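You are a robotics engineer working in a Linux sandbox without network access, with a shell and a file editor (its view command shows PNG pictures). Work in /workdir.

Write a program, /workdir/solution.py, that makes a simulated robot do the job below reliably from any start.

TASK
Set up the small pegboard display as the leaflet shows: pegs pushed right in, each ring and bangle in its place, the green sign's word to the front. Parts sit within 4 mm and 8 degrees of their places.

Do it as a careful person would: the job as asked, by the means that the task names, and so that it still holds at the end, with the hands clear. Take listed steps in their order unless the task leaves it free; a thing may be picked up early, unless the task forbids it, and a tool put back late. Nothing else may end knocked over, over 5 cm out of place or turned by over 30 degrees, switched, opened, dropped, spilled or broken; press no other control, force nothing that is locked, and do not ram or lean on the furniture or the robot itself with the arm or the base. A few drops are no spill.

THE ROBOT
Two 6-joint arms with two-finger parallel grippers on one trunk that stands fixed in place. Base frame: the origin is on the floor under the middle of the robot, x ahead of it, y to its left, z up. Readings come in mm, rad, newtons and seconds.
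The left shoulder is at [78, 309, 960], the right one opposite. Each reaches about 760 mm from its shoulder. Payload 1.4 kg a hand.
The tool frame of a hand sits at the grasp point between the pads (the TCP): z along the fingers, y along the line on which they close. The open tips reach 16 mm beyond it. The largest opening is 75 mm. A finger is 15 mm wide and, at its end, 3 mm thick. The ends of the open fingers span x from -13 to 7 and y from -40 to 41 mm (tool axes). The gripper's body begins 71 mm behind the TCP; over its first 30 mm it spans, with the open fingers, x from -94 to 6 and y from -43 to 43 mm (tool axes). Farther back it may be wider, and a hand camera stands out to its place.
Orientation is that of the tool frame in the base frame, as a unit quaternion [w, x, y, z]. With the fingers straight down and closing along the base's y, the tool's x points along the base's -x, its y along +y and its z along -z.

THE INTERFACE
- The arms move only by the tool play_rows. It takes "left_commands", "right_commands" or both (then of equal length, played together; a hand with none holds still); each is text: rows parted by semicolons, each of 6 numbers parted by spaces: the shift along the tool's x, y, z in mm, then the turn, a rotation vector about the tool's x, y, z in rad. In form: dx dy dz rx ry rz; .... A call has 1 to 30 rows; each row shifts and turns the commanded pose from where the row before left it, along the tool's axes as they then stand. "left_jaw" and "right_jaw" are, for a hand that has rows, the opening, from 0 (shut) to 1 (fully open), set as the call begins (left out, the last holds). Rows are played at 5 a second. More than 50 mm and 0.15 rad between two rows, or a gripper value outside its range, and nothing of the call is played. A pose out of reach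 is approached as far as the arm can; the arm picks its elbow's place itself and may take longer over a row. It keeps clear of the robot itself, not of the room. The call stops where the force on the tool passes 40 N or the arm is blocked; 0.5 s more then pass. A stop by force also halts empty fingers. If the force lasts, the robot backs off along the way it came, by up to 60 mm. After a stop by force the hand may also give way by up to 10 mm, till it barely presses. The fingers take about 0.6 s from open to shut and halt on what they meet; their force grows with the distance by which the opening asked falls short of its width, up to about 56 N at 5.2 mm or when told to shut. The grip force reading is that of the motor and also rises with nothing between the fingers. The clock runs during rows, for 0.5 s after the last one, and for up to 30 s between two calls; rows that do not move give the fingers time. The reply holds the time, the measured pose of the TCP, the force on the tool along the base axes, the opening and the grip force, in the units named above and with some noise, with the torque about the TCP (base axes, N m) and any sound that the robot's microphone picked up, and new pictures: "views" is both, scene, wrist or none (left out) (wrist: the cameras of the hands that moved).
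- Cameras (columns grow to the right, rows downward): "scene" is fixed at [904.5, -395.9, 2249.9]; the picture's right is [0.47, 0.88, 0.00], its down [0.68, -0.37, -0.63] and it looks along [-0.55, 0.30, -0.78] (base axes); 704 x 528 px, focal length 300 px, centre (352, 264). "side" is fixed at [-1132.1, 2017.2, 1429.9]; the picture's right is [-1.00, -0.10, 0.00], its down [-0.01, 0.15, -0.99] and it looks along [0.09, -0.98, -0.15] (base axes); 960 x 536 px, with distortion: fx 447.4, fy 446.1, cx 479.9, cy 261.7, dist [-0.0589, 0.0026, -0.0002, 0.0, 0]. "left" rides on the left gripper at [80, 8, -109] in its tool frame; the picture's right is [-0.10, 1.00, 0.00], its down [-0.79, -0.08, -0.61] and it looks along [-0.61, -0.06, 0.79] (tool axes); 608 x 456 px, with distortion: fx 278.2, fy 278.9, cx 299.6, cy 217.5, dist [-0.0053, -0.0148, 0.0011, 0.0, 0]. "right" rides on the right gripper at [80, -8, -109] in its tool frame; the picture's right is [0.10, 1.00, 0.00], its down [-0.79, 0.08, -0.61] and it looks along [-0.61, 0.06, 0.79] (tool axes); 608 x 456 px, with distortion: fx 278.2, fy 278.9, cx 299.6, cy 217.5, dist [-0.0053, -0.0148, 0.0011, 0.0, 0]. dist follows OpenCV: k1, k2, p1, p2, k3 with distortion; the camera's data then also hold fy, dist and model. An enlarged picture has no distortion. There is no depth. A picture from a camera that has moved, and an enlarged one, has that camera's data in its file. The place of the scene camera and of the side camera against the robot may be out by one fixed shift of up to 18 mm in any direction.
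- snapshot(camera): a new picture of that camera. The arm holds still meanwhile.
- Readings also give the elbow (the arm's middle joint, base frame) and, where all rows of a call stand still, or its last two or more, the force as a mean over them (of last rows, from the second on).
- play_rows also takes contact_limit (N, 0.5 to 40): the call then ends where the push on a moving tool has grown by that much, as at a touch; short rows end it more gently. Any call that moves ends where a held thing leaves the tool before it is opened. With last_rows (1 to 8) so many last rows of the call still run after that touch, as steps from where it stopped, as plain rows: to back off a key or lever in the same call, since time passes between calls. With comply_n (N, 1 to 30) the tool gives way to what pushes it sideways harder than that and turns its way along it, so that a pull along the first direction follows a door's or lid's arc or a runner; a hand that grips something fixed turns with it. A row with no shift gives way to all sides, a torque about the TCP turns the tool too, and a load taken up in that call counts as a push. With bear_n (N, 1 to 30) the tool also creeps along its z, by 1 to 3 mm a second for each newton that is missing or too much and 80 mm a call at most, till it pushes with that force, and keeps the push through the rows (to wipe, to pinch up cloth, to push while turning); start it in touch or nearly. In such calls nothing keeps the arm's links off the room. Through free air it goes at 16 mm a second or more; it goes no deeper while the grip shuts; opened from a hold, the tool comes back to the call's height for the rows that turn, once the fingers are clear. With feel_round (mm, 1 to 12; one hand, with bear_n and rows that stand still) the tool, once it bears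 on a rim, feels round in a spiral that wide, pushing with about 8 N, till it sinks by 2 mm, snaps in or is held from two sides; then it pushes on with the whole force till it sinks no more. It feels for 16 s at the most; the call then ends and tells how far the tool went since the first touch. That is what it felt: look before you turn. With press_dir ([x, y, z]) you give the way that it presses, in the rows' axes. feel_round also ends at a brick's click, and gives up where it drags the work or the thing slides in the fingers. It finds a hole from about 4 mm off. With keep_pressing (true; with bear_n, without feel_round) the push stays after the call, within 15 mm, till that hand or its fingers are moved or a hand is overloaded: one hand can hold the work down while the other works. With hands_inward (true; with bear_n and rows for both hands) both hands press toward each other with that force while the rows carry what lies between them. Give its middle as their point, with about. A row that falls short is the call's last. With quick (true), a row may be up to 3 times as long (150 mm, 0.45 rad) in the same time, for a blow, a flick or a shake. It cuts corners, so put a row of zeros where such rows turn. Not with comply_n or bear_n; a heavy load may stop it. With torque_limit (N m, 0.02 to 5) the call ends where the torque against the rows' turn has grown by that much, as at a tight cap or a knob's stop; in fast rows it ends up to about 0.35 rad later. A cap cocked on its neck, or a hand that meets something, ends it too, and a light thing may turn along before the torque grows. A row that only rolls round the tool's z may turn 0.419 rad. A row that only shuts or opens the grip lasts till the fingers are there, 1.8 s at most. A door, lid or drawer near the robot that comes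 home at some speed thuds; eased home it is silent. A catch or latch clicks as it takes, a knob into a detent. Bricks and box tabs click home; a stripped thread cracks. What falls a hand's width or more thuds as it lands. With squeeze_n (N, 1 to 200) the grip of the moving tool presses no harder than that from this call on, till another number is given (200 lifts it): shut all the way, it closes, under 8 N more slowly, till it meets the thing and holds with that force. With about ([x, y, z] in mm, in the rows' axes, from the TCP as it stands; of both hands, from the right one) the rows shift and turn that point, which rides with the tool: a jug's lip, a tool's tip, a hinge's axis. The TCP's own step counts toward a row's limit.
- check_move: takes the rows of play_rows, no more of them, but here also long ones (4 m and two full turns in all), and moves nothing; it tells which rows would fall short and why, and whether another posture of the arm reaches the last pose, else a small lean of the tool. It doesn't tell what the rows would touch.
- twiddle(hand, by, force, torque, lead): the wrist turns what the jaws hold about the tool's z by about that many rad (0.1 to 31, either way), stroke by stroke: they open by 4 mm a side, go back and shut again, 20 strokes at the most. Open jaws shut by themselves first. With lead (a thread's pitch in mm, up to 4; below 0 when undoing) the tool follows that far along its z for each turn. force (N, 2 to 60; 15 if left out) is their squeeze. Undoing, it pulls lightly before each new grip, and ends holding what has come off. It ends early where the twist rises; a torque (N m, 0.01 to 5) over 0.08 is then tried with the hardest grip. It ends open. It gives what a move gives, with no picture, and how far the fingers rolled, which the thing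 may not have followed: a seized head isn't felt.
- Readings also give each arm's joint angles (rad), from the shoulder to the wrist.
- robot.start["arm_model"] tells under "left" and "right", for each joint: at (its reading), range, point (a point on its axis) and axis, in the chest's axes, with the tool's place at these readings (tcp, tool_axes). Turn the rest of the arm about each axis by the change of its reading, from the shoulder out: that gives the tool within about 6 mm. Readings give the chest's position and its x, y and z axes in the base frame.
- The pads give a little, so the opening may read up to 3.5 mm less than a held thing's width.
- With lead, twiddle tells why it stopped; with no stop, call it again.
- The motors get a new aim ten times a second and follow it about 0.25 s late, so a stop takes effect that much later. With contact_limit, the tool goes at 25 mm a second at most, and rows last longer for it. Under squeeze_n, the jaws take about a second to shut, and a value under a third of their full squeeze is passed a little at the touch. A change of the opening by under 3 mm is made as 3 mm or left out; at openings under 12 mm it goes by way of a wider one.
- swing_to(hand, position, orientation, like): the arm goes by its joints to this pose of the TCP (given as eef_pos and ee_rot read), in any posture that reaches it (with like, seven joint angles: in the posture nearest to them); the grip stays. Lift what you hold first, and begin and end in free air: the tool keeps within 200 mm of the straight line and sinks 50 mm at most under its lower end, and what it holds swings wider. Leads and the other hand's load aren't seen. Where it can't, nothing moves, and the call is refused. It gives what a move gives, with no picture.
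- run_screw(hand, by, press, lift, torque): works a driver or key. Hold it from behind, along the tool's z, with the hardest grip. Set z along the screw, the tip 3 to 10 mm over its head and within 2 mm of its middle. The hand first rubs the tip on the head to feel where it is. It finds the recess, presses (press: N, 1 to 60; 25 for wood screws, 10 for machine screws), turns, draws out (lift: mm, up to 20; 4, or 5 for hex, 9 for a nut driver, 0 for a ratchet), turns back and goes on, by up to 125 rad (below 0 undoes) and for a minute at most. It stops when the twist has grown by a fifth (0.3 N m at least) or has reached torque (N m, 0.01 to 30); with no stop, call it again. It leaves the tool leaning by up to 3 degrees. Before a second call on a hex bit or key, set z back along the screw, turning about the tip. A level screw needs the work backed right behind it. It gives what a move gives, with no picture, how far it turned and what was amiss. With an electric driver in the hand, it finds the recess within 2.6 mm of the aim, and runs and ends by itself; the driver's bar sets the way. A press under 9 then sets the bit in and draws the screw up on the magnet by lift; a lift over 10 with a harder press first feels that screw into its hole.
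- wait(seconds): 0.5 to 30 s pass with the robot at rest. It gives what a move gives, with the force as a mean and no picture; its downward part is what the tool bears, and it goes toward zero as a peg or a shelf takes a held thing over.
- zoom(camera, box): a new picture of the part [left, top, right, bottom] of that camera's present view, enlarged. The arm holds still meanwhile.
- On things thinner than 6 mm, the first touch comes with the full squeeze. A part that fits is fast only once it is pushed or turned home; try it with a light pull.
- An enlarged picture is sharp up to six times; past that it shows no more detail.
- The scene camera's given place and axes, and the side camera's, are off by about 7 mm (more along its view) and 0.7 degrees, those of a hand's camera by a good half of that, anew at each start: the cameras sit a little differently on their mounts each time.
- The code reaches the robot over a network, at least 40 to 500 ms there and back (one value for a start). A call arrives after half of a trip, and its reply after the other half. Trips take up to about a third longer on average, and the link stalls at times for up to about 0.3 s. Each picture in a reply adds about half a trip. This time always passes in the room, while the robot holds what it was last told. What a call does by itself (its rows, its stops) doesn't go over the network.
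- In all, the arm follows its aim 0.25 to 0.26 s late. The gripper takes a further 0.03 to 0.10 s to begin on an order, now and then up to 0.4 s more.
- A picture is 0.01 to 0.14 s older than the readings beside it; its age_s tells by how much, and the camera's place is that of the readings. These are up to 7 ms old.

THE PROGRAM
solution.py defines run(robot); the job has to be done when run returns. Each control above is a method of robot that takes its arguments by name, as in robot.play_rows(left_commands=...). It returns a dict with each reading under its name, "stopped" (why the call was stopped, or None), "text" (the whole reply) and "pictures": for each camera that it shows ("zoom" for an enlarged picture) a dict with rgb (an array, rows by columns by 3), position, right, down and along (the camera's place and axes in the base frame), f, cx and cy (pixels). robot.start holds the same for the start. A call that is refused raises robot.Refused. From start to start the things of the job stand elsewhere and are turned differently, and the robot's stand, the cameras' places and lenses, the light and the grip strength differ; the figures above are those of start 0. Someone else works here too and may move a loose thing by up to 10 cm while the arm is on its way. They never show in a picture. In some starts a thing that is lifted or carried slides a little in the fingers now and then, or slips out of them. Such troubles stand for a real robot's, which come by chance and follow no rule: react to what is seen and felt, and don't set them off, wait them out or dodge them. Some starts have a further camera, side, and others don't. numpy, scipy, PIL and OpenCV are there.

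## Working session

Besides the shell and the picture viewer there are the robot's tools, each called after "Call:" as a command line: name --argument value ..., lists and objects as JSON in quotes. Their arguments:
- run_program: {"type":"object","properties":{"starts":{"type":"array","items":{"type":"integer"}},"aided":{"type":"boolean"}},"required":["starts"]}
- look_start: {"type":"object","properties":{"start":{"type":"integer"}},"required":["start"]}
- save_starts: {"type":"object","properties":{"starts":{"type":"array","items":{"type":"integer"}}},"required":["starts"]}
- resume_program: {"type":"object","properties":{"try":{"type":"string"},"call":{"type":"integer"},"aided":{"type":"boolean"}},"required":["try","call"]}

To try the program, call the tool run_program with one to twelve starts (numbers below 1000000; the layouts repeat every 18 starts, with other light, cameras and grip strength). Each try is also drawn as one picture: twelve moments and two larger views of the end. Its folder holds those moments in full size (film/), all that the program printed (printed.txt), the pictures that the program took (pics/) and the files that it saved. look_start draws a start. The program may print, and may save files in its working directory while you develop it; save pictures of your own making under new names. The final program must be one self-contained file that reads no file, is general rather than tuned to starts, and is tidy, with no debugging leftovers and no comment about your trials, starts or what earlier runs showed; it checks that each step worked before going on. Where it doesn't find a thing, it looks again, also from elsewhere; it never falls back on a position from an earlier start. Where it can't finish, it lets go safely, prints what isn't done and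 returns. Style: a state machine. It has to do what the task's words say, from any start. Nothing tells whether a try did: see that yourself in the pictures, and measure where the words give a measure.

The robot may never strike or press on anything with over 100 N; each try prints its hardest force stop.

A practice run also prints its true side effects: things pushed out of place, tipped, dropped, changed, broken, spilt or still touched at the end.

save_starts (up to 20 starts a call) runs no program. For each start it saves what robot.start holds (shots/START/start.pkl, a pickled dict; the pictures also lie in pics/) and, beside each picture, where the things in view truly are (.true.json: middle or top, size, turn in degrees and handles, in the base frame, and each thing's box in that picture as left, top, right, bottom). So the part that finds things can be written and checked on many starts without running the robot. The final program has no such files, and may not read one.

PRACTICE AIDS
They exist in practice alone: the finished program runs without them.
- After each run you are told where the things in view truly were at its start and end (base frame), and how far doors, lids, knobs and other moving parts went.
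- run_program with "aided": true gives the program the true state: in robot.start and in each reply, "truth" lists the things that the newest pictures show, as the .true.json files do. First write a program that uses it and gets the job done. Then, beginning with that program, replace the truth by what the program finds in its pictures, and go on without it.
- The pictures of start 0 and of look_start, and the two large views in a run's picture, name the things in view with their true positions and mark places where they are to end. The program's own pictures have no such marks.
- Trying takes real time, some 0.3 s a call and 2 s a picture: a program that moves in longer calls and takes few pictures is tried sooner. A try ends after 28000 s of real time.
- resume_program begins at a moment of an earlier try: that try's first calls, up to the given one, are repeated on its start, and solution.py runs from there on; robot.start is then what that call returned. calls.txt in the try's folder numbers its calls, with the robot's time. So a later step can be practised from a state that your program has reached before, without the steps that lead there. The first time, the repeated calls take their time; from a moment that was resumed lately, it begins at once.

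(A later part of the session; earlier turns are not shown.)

```bash
cd /workdir; cat dev/act.py
```

```text
from plan import *
#BEGIN


# ---------------------------------------------------------------- looking

CORNERS = np.array([(x, y, z) for x in (-1, 1) for y in (-1, 1) for z in (-1, 1)], float)

# How freely a mounted thing may shift (mm) along and turn (degrees) about the display's axes.
PLAY = {"board": (3, 3, 1, 0.3, 1.5, 1), "peg": (4, 0.3, 0.3, 0.1, 1.2, 0.8), "shelf": (3, 0.7, 0.7, 0.5, 2, 1),
        "cone": (2, 2, 0.7, 2, 2, 0.1), "ring": (0.7, 0.7, 2.5, 4, 4, 0.1), "bangle": (4, 1, 0.7, 0.1, 3, 5),
        "sign": (0.7, 4, 1.5, 1.5, 2, 0.5)}


class Lost(Trouble):
    """A thing is not where it was thought to be."""

    def __init__(self, thing):
        super().__init__("the %s is not where it was" % thing.kind)
        self.thing = thing


def around(thing, margin):
    return apply(thing.pose, CORNERS * (thing.shape.half + margin))


def picture(arm, points=None):
    """A picture from the hand at rest, enlarged round some points if they are given."""
    arm.rest(2)
    if points is not None:
        wide = View(arm, arm.robot.start["pictures"][arm.name])
        pixels = np.clip(wide.project(points), 0, wide.size)
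        half = np.clip(np.max(np.ptp(pixels, axis=0) / wide.size), 1 / 6, 1) * wide.size / 2
        middle = np.clip((pixels.min(0) + pixels.max(0)) / 2, half, wide.size - half)
        if half[0] < 0.42 * wide.size[0]:
            box = [int(v) for v in np.r_[middle - half, middle + half]]
            return View(arm, arm.robot.zoom(camera=arm.name, box=box)["pictures"]["zoom"])
    return View(arm, arm.robot.snapshot(camera=arm.name)["pictures"][arm.name])


def sight(bench, thing, views, reach=6.0):
    """Refits a thing where it is thought to be; tells whether the pictures bear it out."""
    T, shape, colour = thing.pose, thing.shape, thing.colour
    screens = bench.screens(thing, *bench.all("cone") * (thing.kind == "ring"), size=0)
    if thing.holder is views[0].arm:
        found = fit(shape, colour, T, views, (2, 0.8, 2, 1.5, 2.5, 1.5), reach, screens, thing.holder.pose @ shift(z=8))
    elif thing.holder:
        found = fit(shape, colour, T, views, (2, 2, 2, 1.5, 1.5, 1.5), reach, screens)
    elif thing.carrier is None:
        found = refine(thing.kind, T, views, screens, reach)
        if found.support < 0.88 and shape.half[1] > 60:
            slid = [refine(thing.kind, found.pose @ shift(y=y), views, screens, reach) for y in (-30, -20, -10, 10, 20, 30)]
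            found = max([found] + slid, key=lambda f: f.support + 0.05 * (f is found))
    else:
        pivot = apply(T, {"board": (0, 0, -105), "peg": (0, 0, 28)}.get(thing.family, (0, 0, 0)))
        found = fit(shape, colour, T, views, PLAY[thing.family], reach, screens, pose(bench.foot.pose[:3, :3], pivot))
    if found.support < 0.45 or found.seen < 20:
        return False
    if thing.carrier is bench.foot:
        bench.foot.put(standing(spot_of(found.pose @ inv(SEAT))))
    thing.put(found.pose, thing.carrier)
    return True


def relocate(bench, thing, views, area):
    """Searches an area of the bench for a thing that has been moved; tells whether it was found."""
    others = [t.pose[:3, 3] for t in bench.all(thing.family) if t is not thing and t.kind == thing.kind]
    screens = bench.screens(*bench.riders(thing))
    for found in find(thing.kind, views, area, len(others) + 1, screens):
        T = found.pose
        if found.support > 0.65 and found.seen > 40 and all(np.linalg.norm(T[:3, 3] - p) > 15 for p in others):
            if thing.kind == "sign":
                T = faced(T, views, screens)
            thing.put(T)
            return True
    return False


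def vantage(arm, point, direction, distance, solids, screens):
    """A posture from which the hand's camera sees a point from about a direction and a distance."""
    random = np.random.default_rng(2)
    n = 4000
    back = unit(unit(np.array(direction, float)) + random.normal(0, 0.3, (n, 3)))
    away = distance * random.uniform(0.8, 1.4, n)
    across = unit(np.cross(back, random.normal(0, 1, (n, 3))))
    cameras = np.tile(np.eye(4), (n, 1, 1))
    cameras[:, :3] = np.stack([across, np.cross(-back, across), -back, point + away[:, None] * back], -1)
    q = arm.solve(cameras @ turn("x", -20) @ inv(arm.mount))
    cost = np.sum((back - unit(np.array(direction, float))) ** 2, 1) * 8 + np.log(away / distance) ** 2 * 6 + 0.1 * np.abs(q[:, 5])
    order = np.array([k for k in np.argsort(cost) if arm.room(q[k]) > 0.08][:300], int)
    if len(order):
        order = order[(arm.clearance(q[order], solids) > 24) & (arm.apart(q[order]) > 40)]
    for k in order:
        if not hidden(cameras[k, :3, 3], point[None], screens)[0]:
            return q[k]
    return None


# ---------------------------------------------------------------- handling

FRICTION = 0.42
WEIGHTS = {"foot": 7.5, "board": 5.7, "shelf": 0.65, "sign": 0.9, "bangle": 0.2}


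def holds(arm, grip):
    return grip.width - 4.5 < arm.gap < grip.width + 3


def attach(bench, thing, T, arm, grip):
    """Notes that an arm has taken a thing which lay at T; the pads have centred it."""
    local = inv(arm.pose) @ T
    local[1, 3] -= apply(local, grip.pose[:3, 3])[1]
    thing.put(arm.pose @ local, arm)
    thing.grip = grip
    bear(bench, thing)


def bear(bench, thing):
    """Has the arm allow for the bulk and the weight of what it holds."""
    arm = thing.holder
    arm.load = np.vstack([rider.balls(inv(arm.pose) @ rider.pose) for rider in bench.riders(thing)])
    arm.forces = {"weight": (thing.local[:3, 3], WEIGHTS.get(thing.family, 0.1) * UP)}


def unload(arm):
    arm.load, arm.forces = np.zeros((0, 4)), {}


def move(arm, goal, step=15.0, **options):
    """Moves straight to a pose; a stop on the way is a trouble."""
    if not arm.line(goal, step, **options) or arm.short_of(goal):
        raise Trouble("the %s arm was held up" % arm.name)


def yield_to(arm, goal, step=4.0):
    """Aims at a pose without leading the joints, so that what the hand touches can guide it."""
    if not arm.send(arm.spaced([arm.aim(arm.to_read(arm.solve(goal)))], step)):
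        raise Trouble("the %s arm was stopped" % arm.name)


def close_in(arm, goal, by, tolerance=1.2):
    """Brings the fingers exactly to a pose, coming from a shift of some millimetres."""
    move(arm, moved(goal, by), 10.0)
    arm.settle(goal, (0, 0, 10), tolerance, 25.0)


def tilted(thing, place, vertex, shift_by, about_x, about_y):
    """The tool pose with the held thing near its place, tilted about one of its vertices."""
    return place @ pose(p=np.add(vertex, shift_by)) @ turn("x", about_x) @ turn("y", about_y) @ pose(p=-vertex) @ inv(thing.local)


def seat_board(arm, board, place):
    """Puts one corner of the tilted board into the slot, against its corner, and then rights the board."""
    vertex = np.array([-9, 130, -117.5])
    tip, weight = apply(board.local, vertex), arm.forces["weight"]

    def at(x, y, depth, about_x, about_y):
        return tilted(board, place, vertex, (x, y, 28 - depth), -about_x, -about_y)

    move(arm, at(4, -5, -8, 3, 10))
    arm.settle(at(4, -5, -8, 3, 10), tip, 1.5, 100)
    move(arm, at(4, -5, 8, 3, 10), 3.0, learn=0)
    arm.forces["press"] = (tip, place[:3, :3] @ [-1.5, 1.5, -1.5])
    for step in ((8, 3, 10), (9, 3, 7), (11, 3, 4), (13, 3, 2), (14, 3, 0), (15, 2, 0), (17, 1, 0), (22, 0, 0), (30, 0, 0)):
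        yield_to(arm, at(0, 0, *step))
    arm.forces = {"weight": weight}
    yield_to(arm, at(0, 0, 40, 0, 0))
    arm.forces = {"press": (np.zeros(3), -12 * UP)}
    arm.rest()


def seat_sign(arm, sign, place):
    """Hooks the back lip of the tilted sign behind the board's top and then rights the sign."""
    side = np.sign(inv(sign.local)[1, 3] - 100 * inv(sign.local)[1, 2] + 1e-6)
    vertex = np.array([9.5, 70 * side, -22])
    tip = apply(sign.local, vertex)

    def at(x, depth, about_x, about_y):
        return tilted(sign, place, vertex, (x, 0, 12 - depth), -about_x * side, about_y)

    move(arm, at(3, -4, 2, 10))
    arm.settle(at(3, -4, 2, 10), tip, 0.8, 70)
    move(arm, at(3, 4, 2, 10), 3.0, learn=0)
    move(arm, at(-2.5, 4.5, 2, 10), 3.0, learn=0)
    for step in ((-2, 5.5, 2, 6), (-2, 6.5, 2, 2), (-2, 7, 2, 0), (-1.5, 8, 1, 0), (-1, 10, 0, 0), (-0.5, 14, 0, 0)):
        move(arm, at(*step), 3.0, learn=0)
    arm.forces = {"press": (np.zeros(3), -4 * UP)}
    arm.rest()


def give(bench, peg):
    """How far the board may lean back at the height of a peg before it stands firm."""
    return 2.0 + 0.03 * (peg.pose[2, 3] - bench.foot.pose[2, 3])


def entered(peg, view, depth):
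    """Whether a peg is hidden in the board to some depth: where that part would show, the picture has the board."""
    near = unit(apply(inv(peg.pose), view.eye) * [1, 1, 0])
    spot, side = 4.9 * near + (38.8 - depth) * UP, 12 * np.cross(UP, near)
    spots = apply(peg.pose, [[spot, 5.5 * near + 17 * UP, spot + side, spot - side]])
    end, body, *board = tint(view.sample(view.blurred(0.5), spots))[0] * [0.3, 1, 1]
    return min(np.linalg.norm(end - b) for b in board) < np.linalg.norm(end - body)


def seat_peg(bench, arm, peg, place):
    """Finds the hole with the peg's tip, as the camera tells, and pushes the peg in. place() gives its present place."""
    def at(depth):
        return place() @ shift(z=depth - 17.5) @ inv(peg.local)

    def look():
        view = picture(arm, apply(peg.pose, CORNERS * [60, 60, 32] + [0, 0, 26]))
        if not holds(arm, peg.grip):
            raise Lost(peg)
        sight(bench, bench.board, [view], 9.0)
        return view, apply(inv(place()) @ peg.pose, (0, 0, 39)) - 21.5 * UP

    for _ in range(6):
        axis = place()[:3, 2]
        for _ in range(4):
            arm.settle(at(-3), apply(peg.local, (0, 0, 39)), 0.45, 30.0, np.eye(3) - 0.7 * np.outer(axis, axis), 8)
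            if np.hypot(*look()[1][:2]) < 0.65:
                break
        move(arm, at(8), 3.0, learn=0)
        view, tip = look()
        ray = apply(peg.pose, (0, 0, 39)) - view.eye
        distance = np.linalg.norm(ray)
        if entered(peg, view, 2.3):
            move(arm, at(17.5 + give(bench, peg) / 2), 4.0, learn=0)
            if entered(peg, look()[0], 8.0):
                return
        else:
            # The tip rests on the board's face, which tells how far from the camera it is.
            distance -= np.clip(tip[2] / (unit(ray) @ axis), -4, 4)
        move(arm, at(-10), 5.0)
        view = look()[0]
        if not sight(bench, peg, [view]):
            raise Lost(peg)
        ray = apply(peg.pose, (0, 0, 39)) - view.eye
        peg.put(moved(peg.pose, distance * unit(ray) - ray), arm)
    raise Trouble("a peg does not find its hole")


def press_peg(bench, arm, peg, place):
    """Pushes a peg right in with the tips of the shut fingers."""
    axis, R, tip = place[:3, 2], arm.pose[:3, :3], np.array([5.0, 0, 16])
    touch = pose(R, apply(place, (0, 0, -39)) - R @ tip)
    move(arm, moved(touch, -14 * axis))
    arm.grip(0, rows=4)
    arm.settle(moved(touch, -10 * axis), tip, 1.2, 10.0)
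    move(arm, moved(touch, give(bench, peg) * axis), 3.0, learn=0)


def lower(arm, thing, place, height):
    """Sets the held thing down on its place from a small height."""
    goal = place @ inv(thing.local)
    move(arm, moved(goal, (height + 2) * UP), 10.0)
    arm.settle(moved(goal, height * UP), thing.local[:3, 3], 0.7, 30.0, np.diag([1, 1, 0.5]))
    move(arm, moved(goal, -0.8 * UP), 3.0, learn=0)


def drag(arm, foot, grip, way):
    """Slides the pinched foot along a way of spots. The arm bears part of its weight and makes up for the friction."""
    soles, ahead, aim = CORNERS[::2] * [50, 135, 17], np.zeros(3), spot_of(foot.pose)
    local = inv(arm.pose) @ foot.pose
    lift = 3.0 if abs(grip.pose[1, 3]) > 60 else 5.0
    shares = np.maximum(WEIGHTS["foot"] - lift * (1 + soles[:, 1] * grip.pose[1, 3] / 135 ** 2), 0) / 4
    for spot in list(way[4:-2:4]) + [way[-1]] * 3:
        headings = unit(apply(standing(spot), soles) - apply(foot.pose, soles))
        arm.forces = dict(enumerate(zip(apply(local, soles), FRICTION * shares[:, None] * headings)))
        arm.forces["weight"] = (np.array([0, 0, 12.0]), lift * UP)
        path = arm.solve(standing(sweep(aim, spot + ahead)[1:]) @ inv(local))
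        if arm.room(path).min() < -0.02 or not arm.follow(path, 6.0, learn=0):
            return
        aim = spot + ahead
        foot.put(standing(spot_of(arm.pose @ local)))
        lag = spot - spot_of(foot.pose)
        lag[2] = (lag[2] + 180) % 360 - 180
        if not holds(arm, grip) or np.any(np.abs(lag) > [35, 35, 14]):
            return
        if np.all(spot == way[-1]) and np.all(np.abs(lag) < [3, 4, 1.2]):
            return
        ahead = np.clip(ahead + 0.8 * lag, [-20, -20, -10], [20, 20, 10])
```

```bash
cd /workdir; cat dev/plan.py
```

```text
from find import *
#BEGIN


# ---------------------------------------------------------------- the things on the bench

SEAT = shift(8.25, 0, 106.5)
PEG_HOLES = [(3, 0), (3, 2), (2, 4), (0, 0), (0, 2), (0, 4)]
BANGLE_HOLES = {"orange": (0, 0), "teal": (0, 2), "pink": (0, 4), "purple": (2, 4)}
LYING = turn("y", 90)
SHELF_PLACE = shift(-35.5, 45, -44)
RECESSES = [shift(0, y, 29.5) for y in (36, -36)]
RING_PLACE = shift(z=5.5)
SIGN_PLACE = shift(z=127.5)


def peg_place(hole):
    return pose(p=HOLES[hole]) @ shift(x=-30.5) @ LYING


def bangle_place(colour):
    return pose(p=HOLES[BANGLE_HOLES[colour]]) @ shift(-35.5, 0, -24) @ LYING


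class Thing:
    """A part of the kit. It rides on its carrier, which is an arm or another thing, or lies on the bench."""

    def __init__(self, kind, T):
        self.kind, self.carrier, self.local = kind, None, T
        self.shape, self.colour = KINDS[kind][:2]
        self.family = "bangle" if self.shape is BANGLE else kind
        self.grip = None

    @property
    def pose(self):
        return self.local if self.carrier is None else self.carrier.pose @ self.local

    @property
    def holder(self):
        return self.carrier if isinstance(self.carrier, Arm) else None

    def put(self, T, carrier=None):
        self.carrier, self.local = carrier, T if carrier is None else inv(carrier.pose) @ T

    def solids(self, T=None):
        T = self.pose if T is None else T
        slices = {"peg": [(0, 7.2, 39), (-35, 9, 4)], "cone": [(-16, 14, 8), (1, 11.4, 9), (17, 6, 7)]}
        if self.kind in slices:
            return [Can(T @ shift(z=z), (r, r, h)) for z, r, h in slices[self.kind]]
        return [(Can if isinstance(self.shape, Turned) else Box)(T, self.shape.half)]

    def balls(self, T=None):
        T = self.pose if T is None else T
        return Box(T, self.shape.half).balls(max(self.shape.half.min(), self.shape.half.max() / 7, 9.0))

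    def likes(self):
        """Turns that leave the thing as it is."""
        if isinstance(self.shape, Turned):
            return np.array([turn("z", a) for a in range(0, 360, 15)])
        return np.array([FLAT, turn("z", 180)] if self.kind in ("board", "shelf") else [FLAT])


class Clutter:
    """Unknown things beside the mat: a flat-topped mound, steep-sided or sloping, over a mask of the bench."""
    ORIGIN = np.array([100.0, -700.0])
    GRID = ground(100, 1100, -700, 700, 4.0, TABLE)

    def __init__(self, mask, height, slope):
        inside, outside = (cv2.distanceTransform(np.uint8(m), cv2.DIST_L2, 5) * 4 for m in (mask, ~mask))
        self.away, self.top, self.slope = np.minimum(outside, 1e3) - inside, TABLE + height, np.radians(slope)
        self.low, self.high = np.array([0, -2e3, 0]), np.array([2e3, 2e3, self.top])

    def distance(self, points):
        cell = np.clip(((points[..., :2] - self.ORIGIN) / 4).round().astype(int), 0, np.array(self.away.shape) - 1)
        side = self.away[cell[..., 0], cell[..., 1]] * np.sin(self.slope) + (points[..., 2] - TABLE) * np.cos(self.slope)
        return np.maximum(side, points[..., 2] - self.top)


class Bench:
    """What is known of the work place."""

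    def __init__(self, things, views):
        self.things = things
        self.foot, self.board, self.shelf, self.sign = (self.all(k)[0] for k in ("foot", "board", "shelf", "sign"))
        B = self.board.pose
        self.rack = Box(moved(turn("z", yaw_of(B)), [*apply(B, [0, 0, -100])[:2], TABLE + 20]), (44, 63, 21))
        self.cradle = self.cradle_under([peg.pose for peg in self.all("peg")])
        mat = votes(matted, Clutter.GRID, views, self.screens()) > 0.3
        for solid in self.solids(clutter=False):
            mat |= solid.distance(Clutter.GRID + 8 * UP) < (22 if solid.half.max() > 60 else 12)
        rest = cv2.morphologyEx(np.uint8(~mat), cv2.MORPH_OPEN, np.ones((4, 4), np.uint8)) > 0
        behind = Clutter.GRID[..., 0] > self.foot.pose[0, 3] + 70
        self.clutter = [Clutter(rest, 28, 90), Clutter(rest & behind, 230, 65)]

    @staticmethod
    def cradle_under(pegs):
        axis = unit(np.median([T[:3, 2] for T in pegs], 0) * [1, 1, 0])
        frame = turn("z", np.degrees(np.arctan2(axis[1], axis[0])))
        places = apply(inv(frame), [T[:3, 3] for T in pegs])
        middle = [np.median(places[:, 0]) - 4, (places[:, 1].min() + places[:, 1].max()) / 2, TABLE + 8]
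        return Box(frame @ pose(p=middle), (22, max(np.ptp(places[:, 1]) / 2 + 24, 115), 8))

    def all(self, family):
        return [t for t in self.things if t.family == family]

    def riders(self, thing):
        """The thing with all that rides on it."""
        return [thing] + [r for t in self.things if t.carrier is thing for r in self.riders(t)]

    def solids(self, *without, clutter=True):
        """All obstacles but for some things, their riders and what the hands hold."""
        skip = [r for t in list(without) + [t for t in self.things if t.holder] for r in self.riders(t)]
        found = [s for t in self.things if t not in skip for s in t.solids()]
        return found + [self.rack, self.cradle] + (self.clutter if clutter else [])

    def screens(self, *without, size=60):
        """The boxes of the things from some size on, which may hide something from a camera."""
        return [Box(t.pose, t.shape.half - 1) for t in self.things if t not in without and t.shape.half.max() > size]


# ---------------------------------------------------------------- ways to hold the things

FINGER = np.array([(6, -71), (6, 16), (-7, 16), (-21, -10), (-40, -34), (-63, -52)], float)


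def section(pitch, depth):
    """Of a leaning finger: the height over the TCP and the extent of its cut at a depth above its lowest point."""
    x, _, z = apply(hand(0, pitch), np.insert(FINGER, 1, 0, axis=1)).T
    low = int(np.argmin(z))
    back = np.interp(z[low] + depth, z[low::-1], x[low::-1])
    front = np.interp(z[low] + depth, z[low:], x[low:])
    return z[low] + depth, max(back, x[low] - 16), front


class Grip:
    """A pose of the tool in a thing's frame, the opening to come with, the width to expect, and a cost."""

    def __init__(self, T, opening, width, cost=0.0, picks=True, places=True):
        self.pose, self.opening, self.width, self.cost = T, opening, width, cost
        self.picks, self.places = picks, places


def pinch(point, heading, pitch, depth):
    """The tool pose whose pads are centred on a point and reach by the depth below it."""
    height, back, front = section(pitch, depth)
    return pose(p=point) @ turn("z", heading) @ shift(-(back + front) / 2, 0, -height) @ hand(0, pitch)


def slot_depth(pitch):
    """How deep a leaning finger goes into the foot's slot before it comes near the walls."""
    return max(d for d in np.arange(3, 10, 0.25) if np.ptp(section(pitch, d)[1:]) < 15.2)


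GRIPS = {
    "foot": [Grip(pinch((8.25, y, 17), h, p, slot_depth(p)), 34, 19.3, 0.6 + abs(p - 30) / 60)
             for y in (-140.3, 140.3) for h in (0, 180) for p in (0, 15, 30, 45, 52)]
    + [Grip(pinch((x, y, 11), h, p, 9), width + 12, width, abs(y) / 200 + abs(p - 30) / 60)
       for x, width in ((-31.8, 61.4), (40.1, 44.8)) for y in (0, -50, 50, -95, 95) for h in (-90, 90) for p in (15, 30, 45)],
    "board": [Grip(shift(0, y, 103.5) @ hand(-90, p), 50, 18, (y / 35) ** 2 + abs(p - 45) / 40)
              for y, p in [(y, p) for y in (0, 12, 24, 36) for p in (30, 40, 48, 55)] + [(24, 62), (36, 62), (46, 69)]],
    "sign": [Grip(pinch((0, y * np.sign(h), 10), h, p, 12), 48, 31.5, abs(y) / 60 + abs(p - 35) / 50)
             for y in (0, -22, -44) for h in (-90, 90) for p in (0, 20, 35, 45, 52)],
    "shelf": [Grip(pinch((0, y, 1), -90, p, 6.5), 64, 50, abs(y) / 100 + abs(p - 20) / 60, places=False)
              for y in (0, -45, 45) for p in (-15, 0, 20, 40)]
    + [Grip(shift(-8, 0, 0) @ hand(h, 90, r) @ shift(z=-8), 34, 17, abs(h) / 50, picks=False)
       for h in (0, -15, 15, -30, 30, -45, 45) for r in (-90, 90)]
    + [Grip(shift(-4, 63, 0) @ hand(h, 90, r) @ shift(z=-10), 34, 17, 1.0, picks=False)
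       for h in (-75, -55, -35) for r in (-90, 90)],
    "peg": [Grip(inv(LYING) @ pinch((31.5, 0, 0), 0, p, 7), 22, 9.8, abs(p) / 25, places=False)
            for p in (-20, -10, 0, 10, 20, 30, 40)]
    + [Grip(shift(z=-34.5) @ turn("y", a) @ shift(z=-8), 30, 18, abs(a + 22) / 50, picks=False) for a in (-10, -21, -32, -43, -54)],
    "cone": [Grip(pinch((0, 0, 17), 0, p, 4.5), 24, 12, abs(p - 30) / 100) for p in (0, 15, 30, 45, 50, 55, 62, 70, 76, 80, 84)],
    "ring": [Grip(pinch((0, 0, 0), 0, p, 3.2), 36, 22.7, abs(p) / 40) for p in (-12, 0, 15, 30, 40, 45)],
    "bangle": [Grip(pinch((0, y, 0), 0, p, 5), 22, 6, abs(p) / 40) for y in (-34, 34) for p in (-15, 0, 15, 30, 42)],
}
ABOVE = [(0, 0, 24), (0, 0, 58)]
BACK = [(30, 0, 0), (48, 0, 22)]


class Station:
    """Where a thing lies or is to go: its poses, and the shifts by which it leaves them, the nearest first.

    The empty hand leaves by the hovers: each goes back along the fingers, toward the robot, and up."""

    def __init__(self, poses, way, hovers=ABOVE):
        self.poses, self.way, self.hovers = np.reshape(poses, (-1, 4, 4)), np.array(way, float), hovers
        self.costs = np.zeros(len(self.poses))

    def backed(self, tool):
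        """Tool poses drawn back from the thing."""
        poses = np.array([tool] * len(self.hovers))
        for T, (back, near, up) in zip(poses, self.hovers):
            T[..., :3, 3] += [-near, 0, up] - back * T[..., :3, 2]
        return poses


def lying(thing, T=None):
    """The station from which a thing is picked up."""
    T = thing.pose if T is None else T
    if thing.kind == "peg":
        return Station(moved(turn("z", np.degrees(np.arctan2(T[1, 2], T[0, 2]))) @ LYING, T[:3, 3]), [20 * UP, 55 * UP])
    if thing.kind == "board":
        return Station(T @ thing.likes(), [42 * UP, 52 * UP], [(0, 0, 34), (0, 10, 50)])
    if thing.kind == "cone" and T[2, 3] > TABLE + 60:
        return Station(T @ thing.likes(), [7 * UP, 7 * UP - 45 * unit(T[:3, 3] * [1, 1, 0])], BACK)
    return Station(T @ thing.likes(), [20 * UP, 60 * UP])


def destination(thing, T, board):
    """The station of a thing's place T in a display whose board has the given pose."""
    front, up = -board[:3, 0], board[:3, 2]
    if thing.kind == "board":
        return Station(T, [38 * up, 50 * up + 25 * front], [(0, 0, 32), (10, 20, 42)])
    if thing.kind == "sign":
        return Station(T, [18 * up, 26 * up + 20 * front], [(0, 0, 20), (10, 6, 30)])
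    poses = T @ thing.likes()
    if thing.kind == "ring":
        return Station(poses, [26 * UP, 45 * UP], [(0, 0, 24), (0, 0, 45)])
    if thing.family == "bangle":
        poses = np.vstack([poses, poses @ turn("x", 180)])
    way = {"peg": [(22, 0), (36, 14)], "shelf": [(0, 14), (14, 45)], "cone": [(0, 9), (45, 14)],
           "bangle": [(0, 15), (52, 15)]}[thing.family]
    return Station(poses, [a * front + b * up for a, b in way], BACK)


def source(bench, thing):
    """The station from which a thing is taken, and the grips for that."""
    if thing.carrier is None or thing.kind in ("foot", "cone", "ring"):
        return lying(thing), [g for g in GRIPS[thing.family] if g.picks]
    return destination(thing, thing.pose, bench.board.pose), [g for g in GRIPS[thing.family] if g.places]


def rate(arm, grips, station, solids):
    """Cost of each grip (rows) at each pose of a station (columns); infinite where it cannot be used."""
    tools = station.poses[None] @ np.array([g.pose for g in grips])[:, None]
    costs = np.full(tools.shape[:2], np.inf)
    index = np.argwhere(arm.room(arm.solve(tools)) > 0.03)
    if not len(index):
        return costs
    tools = tools[tuple(index.T)]
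    stops = [tools, *station.backed(tools)] + [pose(p=d) @ tools for d in station.way]
    q = arm.solve(np.array(stops))
    room = arm.room(q).min(0)
    good = (room > 0.02) & (np.abs(q - q[0]).max((0, 2)) < 0.75)
    for opening in {g.opening for g in grips}:
        chosen = good & (np.array([g.opening for g in grips])[index[:, 0]] == opening)
        if chosen.any():
            free = arm.clearance(q[:, chosen], solids, opening, np.zeros((0, 4)))
            tight = 2.5 / np.maximum(free[0] + 1.5, 0.1) + 4 / np.maximum(free[1:].min(0) + 1.5, 0.1)
            cost = 0.08 / room[chosen] + tight + 0.15 * np.abs(q[0, chosen, 5])
            costs[tuple(index[chosen].T)] = np.where(free.min(0) > 0.5, cost, np.inf)
    return costs + station.costs + np.array([g.cost for g in grips])[:, None]


# ---------------------------------------------------------------- from hand to hand

def ball_gap(a, r, b, s):
    """Least distance between two sets of spheres (..., n, 3)."""
    square = (a ** 2).sum(-1)[..., None] + (b ** 2).sum(-1)[..., None, :] - 2 * a @ np.swapaxes(b, -1, -2)
    return (np.sqrt(np.maximum(square, 0)) - r[:, None] - s).min((-1, -2))


def easy_postures(arm):
    """Joint angles with much room that have the tool over the middle of the bench."""
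    q = np.random.default_rng(0).uniform(LOW + 0.25, HIGH - 0.25, (600000, 6)) * [0.6, 1, 1, 1, 1, 1]
    p = forward(arm.base, q)[:, :3, 3]
    return q[np.all((p > [250, -170, 860]) & (p < [480, 170, 1080]), 1) & (arm.room(q) > 0.2)]


def meeting(giver, first, second, thing, solids):
    """The best way for the other hand to take a thing by the second grip: cost, the giver's posture, the grip's pose."""
    taker, best = giver.other, (np.inf, None, None)
    mine, theirs = hand_balls(first.opening), hand_balls(second.opening)
    postures = giver.postures
    tools = forward(giver.base, postures)
    for like in thing.likes()[::2 if thing.kind == "peg" else 1]:
        rel = inv(first.pose) @ like @ second.pose
        near = [shift(z=d) @ rel for d in (25, 55)] + [rel @ shift(z=-d) for d in (0, 25, 55)]
        apart = min(ball_gap(mine[:, :3], mine[:, 3], apply(T, theirs[:, :3]), theirs[:, 3]) for T in near)
        if apart < 3:
            continue
        stops = np.array([tools @ rel, tools @ rel @ shift(z=-55)])
        q = taker.solve(stops)
        room = np.minimum(taker.room(q).min(0), giver.room(giver.solve(tools @ shift(z=-55))))
        cost = 0.15 / np.maximum(room, 1e-3) + 8 / apart + (tools[:, 2, 3] - 860) / 300 + np.abs(tools[:, 0, 3] - 380) / 300
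        order = np.argsort(cost)[:150]
        order = order[(room[order] > 0.1) & (cost[order] < best[0])]
        if not len(order):
            continue
        load = thing.balls(inv(first.pose))
        free = np.minimum(giver.clearance(postures[order], solids, first.opening, load),
                          taker.clearance(q[:, order], solids, second.opening, load[:0]).min(0))
        a, r = arm_balls(giver.base, postures[order], mine)
        b, s = arm_balls(taker.base, q[0, order], theirs)
        free = np.minimum(free, np.minimum(ball_gap(a[:, :10], r[:10], b, s), ball_gap(a, r, b[:, :10], s[:10])) - 15)
        if np.any(free > 22):
            k = order[np.argmax(free > 22)]
            best = (cost[k], postures[k], like @ second.pose)
    return best


# ---------------------------------------------------------------- planning a transfer

class Transfer:
    """Ways to bring a thing to a station: directly, from hand to hand, or by setting it down in between.

    The solids are those of the moment; later are those that will be there when it goes on from a rest."""

    def __init__(self, bench, arms, thing, goal, later=None):
        self.bench, self.arms, self.thing, self.goal = bench, arms, thing, goal
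        self.solids = bench.solids(thing)
        self.later = self.solids if later is None else later
        self.known = {}

    def placing(self, arm, grips):
        return np.where([[g.places] for g in grips], rate(arm, grips, self.goal, self.later), np.inf)

    def handing(self, arm, grip):
        """The best handover to a grip that places the thing: cost, the giver's posture, the taker's grip."""
        seconds = [g for g in GRIPS[self.thing.family] if not g.picks]
        if arm not in self.known:
            self.known[arm] = self.placing(arm.other, seconds).min(1) if seconds else []
        costs, best = self.known[arm], (np.inf, None, None)
        for k in np.argsort(costs):
            if costs[k] + 1.5 < best[0]:
                cost, posture, T = meeting(arm, grip, seconds[k], self.thing, self.later)
                if cost + costs[k] < best[0]:
                    best = (cost + costs[k], posture, Grip(T, seconds[k].opening, seconds[k].width))
        return best

    def onward(self, arm, grips, spent):
        """Cost of finishing from each grip without setting the thing down; hopeless ones are left out."""
        costs = self.placing(arm, grips).min(1)
        for k in np.argsort(spent):
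            if np.isinf(costs[k]) and spent[k] + 3 < np.min(spent + costs):
                costs[k] = self.handing(arm, grips[k])[0] + 1
        return costs

    def rests(self, keep_out=None):
        """A station of free places to set the thing down, each with the cost of going on from there."""
        thing, bench = self.thing, self.bench
        if thing.kind == "cone" and keep_out is None and bench.shelf.carrier is bench.board:
            spots = [bench.shelf.pose @ shift(x, 0, 32.5) for x in (-9, -4)]
        else:
            spots = free_spots(thing, self.solids + self.later + (keep_out or []), bench.foot.pose)
        if not spots:
            raise Trouble("there is no free place for the %s" % thing.kind)
        stations = [lying(thing, T) for T in spots]
        station = Station([s.poses for s in stations], stations[0].way, stations[0].hovers)
        grips, costs = [g for g in GRIPS[thing.family] if g.picks], np.full(len(spots), np.inf)
        for arm in self.arms:
            picks = rate(arm, grips, station, self.later).reshape(len(grips), len(spots), -1).min(2)
            costs = np.minimum(costs, (picks + np.minimum(self.onward(arm, grips, picks.min(1)), 12)[:, None]).min(0))
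        station.costs += np.repeat(costs, len(stations[0].poses))
        return station

    def pick(self, rests=None):
        """The best first grip: cost, arm, grip and the number of the thing's pose; toward rests if they are given."""
        (start, grips), best = source(self.bench, self.thing), (np.inf, None, None, None)
        for arm in self.arms:
            picks = rate(arm, grips, start, self.solids)
            spent = picks.min(1)
            if np.isinf(spent.min()):
                continue
            costs = spent + (self.onward(arm, grips, spent) if rests is None else rate(arm, grips, rests, self.solids).min(1))
            k = int(np.argmin(costs))
            if costs[k] < best[0]:
                best = (costs[k], arm, grips[k], int(picks[k].argmin()))
        return best


def free_spots(thing, solids, foot):
    """Poses on the free mat, spread over the part of the bench that the arms reach."""
    way, height = KINDS[thing.kind][3][0]
    height = 9.0 if thing.kind == "peg" else height
    yaws = {"sign": (90, 65, 115, 0, 180), "shelf": (90, 45, 135, 0), "peg": (0,)}.get(thing.kind, (0,))
    grid = ground(230, 720, -460, 480, 14.0, TABLE + height).reshape(-1, 3)
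    spots = []
    for yaw in yaws:
        balls = thing.balls(turn("z", yaw) @ way)
        free = least_distance(grid[:, None] + balls[:, :3], balls[:, 3], solids)
        ahead = Box(foot @ shift(x=-160), (110, 130, 100)).distance(grid) < 0
        cost = np.where(free > 9, 40 / np.maximum(free, 1) + ahead + np.linalg.norm(grid - thing.pose[:3, 3], axis=1) / 500, np.inf)
        for _ in range(40 // len(yaws)):
            k = int(np.argmin(cost))
            if np.isinf(cost[k]):
                break
            spots.append(moved(turn("z", yaw) @ way, grid[k]))
            cost[np.linalg.norm(grid - grid[k], axis=1) < 40] = np.inf
    return spots


# ---------------------------------------------------------------- where the foot has to stand

RIM = np.array([(x, y, 0) for x in np.linspace(-62.5, 62.5, 9) for y in np.linspace(-150, 150, 21)
                if abs(x) > 62 or abs(y) > 149])


def spot_of(T):
    return np.array([T[0, 3], T[1, 3], yaw_of(T)])


def standing(spots):
    """Poses of the foot at spots (x, y, yaw in degrees)."""
    x, y, a = np.moveaxis(np.asarray(spots, float), -1, 0)
    c, s, o = np.cos(np.radians(a)), np.sin(np.radians(a)), 0 * a
    return np.stack([c, -s, o, x, s, c, o, y, o, o, o + 1, o + TABLE + 17, o, o, o, o + 1], -1).reshape(a.shape + (4, 4))


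def sweep(a, b):
    """Spots on the straight way from a to b, both included."""
    return np.linspace(a, b, int(max(np.linalg.norm((b - a)[:2]) / 8, abs(b[2] - a[2]) / 3)) + 2)


def display(bench, F):
    """The things in the leaflet's order, each with its place when the foot stands at F."""
    B = F @ SEAT
    return ([(bench.board, B)] + [(peg, B @ peg_place(hole)) for peg, hole in zip(bench.all("peg"), PEG_HOLES)]
            + [(bench.shelf, B @ SHELF_PLACE)]
            + [(cone, B @ SHELF_PLACE @ T) for cone, T in zip(bench.all("cone"), RECESSES)]
            + [(t, B @ bangle_place(t.kind)) for t in bench.all("bangle")] + [(bench.sign, B @ SIGN_PLACE)])


def board_grips(bench, arm):
    """The grips by which the board can be lifted from its rack."""
    costs = rate(arm, GRIPS["board"], lying(bench.board), []).min(1)
    return [g for g, cost in zip(GRIPS["board"], costs) if np.isfinite(cost)]


def awkwardness(bench, arms, F):
    """The highest cost of mounting any of the parts when the foot stands at F."""
    solids, worst = bench.foot.solids(F) + [bench.rack, bench.cradle] + bench.clutter, 0.0
    for thing, T in display(bench, F):
        grips = board_grips(bench, arms[0]) if thing is bench.board else [g for g in GRIPS[thing.family] if g.places]
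        station = destination(thing, T, F @ SEAT)
        worst = max(worst, min(rate(arm, grips, station, solids).min() for arm in arms))
        solids += thing.solids(T)
        if np.isinf(worst):
            break
    return worst


def reach_costs(bench, arms, spots):
    """For many spots of the foot: how near board, sign and shelf are to the limits of the arms' reach."""
    total = np.zeros(len(spots))
    for thing, T, grips, users in ((bench.sign, SEAT @ SIGN_PLACE, GRIPS["sign"], arms[:1]),
                                   (bench.board, SEAT, board_grips(bench, arms[0]), arms[:1]),
                                   (bench.shelf, SEAT @ SHELF_PLACE, [g for g in GRIPS["shelf"] if g.places], arms)):
        station, left = destination(thing, T, SEAT), np.isfinite(total)
        tools = station.poses[None] @ np.array([g.pose for g in grips])[:, None]
        stops = standing(spots[left])[:, None, None, None] @ np.array(
            [tools, station.backed(tools)[0], pose(p=station.way[-1]) @ tools])
        costs = []
        for arm in users:
            q = arm.solve(stops)
            room = slack(q - arm.offset).min(1).max(-1) - 0.04
            costs.append(np.where(room > 0, 0.12 / np.abs(room) + [g.cost for g in grips], np.inf).min(1, initial=np.inf))
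        total[left] += np.min(costs, 0)
    return total


def in_the_way(bench, gaps, margin, moved_off):
    """Cost of clearing each of many ways of the foot; gaps tells their distances from a list of solids."""
    fixed = gaps([bench.rack, bench.cradle] + bench.clutter[:1] + bench.board.solids())
    cost = np.where(fixed > margin - 4, 6 / np.maximum(fixed, 1), np.inf)
    blockers = {}
    for thing in bench.things:
        if thing.kind not in ("foot", "board") and thing not in moved_off:
            gap = gaps(thing.solids())
            blockers[thing] = gap < margin
            cost += np.where(gap < margin, {"sign": 2.5, "shelf": 2.0, "peg": 4.0}.get(thing.kind, 1.2), 0.3 * (gap < 20))
    return cost, blockers


def slide_gaps(start, goals):
    """Gives the least distances of straight slides from the start to each goal from some solids."""
    spots = start + (goals - start)[:, None] * np.linspace(0.15, 1, 7)[:, None]
    T = standing(spots)
    points = (RIM @ np.swapaxes(T[..., :3, :3], -1, -2) + T[..., None, :3, 3] - 11 * UP).reshape(len(goals), -1, 3)
    return lambda solids: least_distance(points, np.zeros(points.shape[1]), solids)


def foot_plan(bench, arms):
    """Spots through which to slide the foot, and the things that have to be moved off first."""
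    here = spot_of(bench.foot.pose)
    corners, blocking = [here], []
    if abs(here[2]) > 75:
        centres = np.array([(x, y, here[2]) for x in np.arange(500, 650, 6.0) for y in here[1] + np.arange(-150, 151, 10.0)])
        middles, slides = standing(centres)[:, None, :3, 3] - 11 * UP, slide_gaps(here, centres)
        cost, blockers = in_the_way(bench, lambda solids: np.minimum(slides(solids), np.min(
            [s.distance(middles)[:, 0] for s in solids], 0) - np.hypot(62.5, 150)), 12, [])
        cost += np.linalg.norm(centres[:, :2] - here[:2], axis=1) / 150 + np.abs(centres[:, 0] - 560) / 60
        k = int(np.argmin(cost))
        if np.isinf(cost[k]):
            raise Trouble("there is no room to turn the foot round")
        blocking = [t for t in blockers if blockers[t][k]]
        corners += [centres[k], np.r_[centres[k, :2], 20.0]]
    start = corners[-1]
    goals = np.array([(x, y, a) for x in np.arange(460, 650, 8.0) for y in start[1] + np.arange(-120, 121, 15.0)
                      for a in np.arange(-4, 37, 4.0)])
    cost = reach_costs(bench, arms, goals) + np.linalg.norm((goals - start) / [150, 150, 60], axis=1)
    goals, cost = goals[np.isfinite(cost)], cost[np.isfinite(cost)]
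    extra, blockers = in_the_way(bench, slide_gaps(start, goals), 10, blocking)
    best = (np.inf, None)
    for k in np.argsort(cost + extra)[:40]:
        if cost[k] + extra[k] + 1.4 < best[0]:
            best = min(best, (cost[k] + extra[k] + awkwardness(bench, arms, standing(goals[k])), k), key=lambda b: b[0])
    if best[1] is None:
        raise Trouble("there is no place for the foot at which the arms reach all of the display")
    return corners + [goals[best[1]]], blocking + [t for t in blockers if blockers[t][best[1]]]


def stroke(bench, arms, way):
    """The arm and grip that slide the foot farthest along a way of spots, and how many of the spots that takes."""
    solids, grips, feet = bench.solids(bench.foot), GRIPS["foot"], standing(way)
    best = (np.inf, None, None, 0)
    for arm in arms:
        starts = rate(arm, grips, Station(feet[0], [0 * UP]), solids)[:, 0]
        for grip, cost in zip(grips, starts):
            if np.isinf(cost):
                continue
            tools = feet @ grip.pose
            q = arm.solve(np.array([tools, shift(z=26) @ tools]))
            room = arm.room(q).min(0)
            good = (room > 0.04) & (arm.clearance(q, solids, grip.opening).min(0) > 4)
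            good[1:] &= np.abs(np.diff(q[0], axis=0)).max(1) < 0.25
            n = int(np.argmin(np.r_[good, False]))
            if n > 1:
                cost += 0.08 / room[:n].min() + (2 + 5 * (1 - n / len(way))) * (n < len(way))
                best = min(best, (cost, arm, grip, n), key=lambda b: b[0])
    return best[1:]
```

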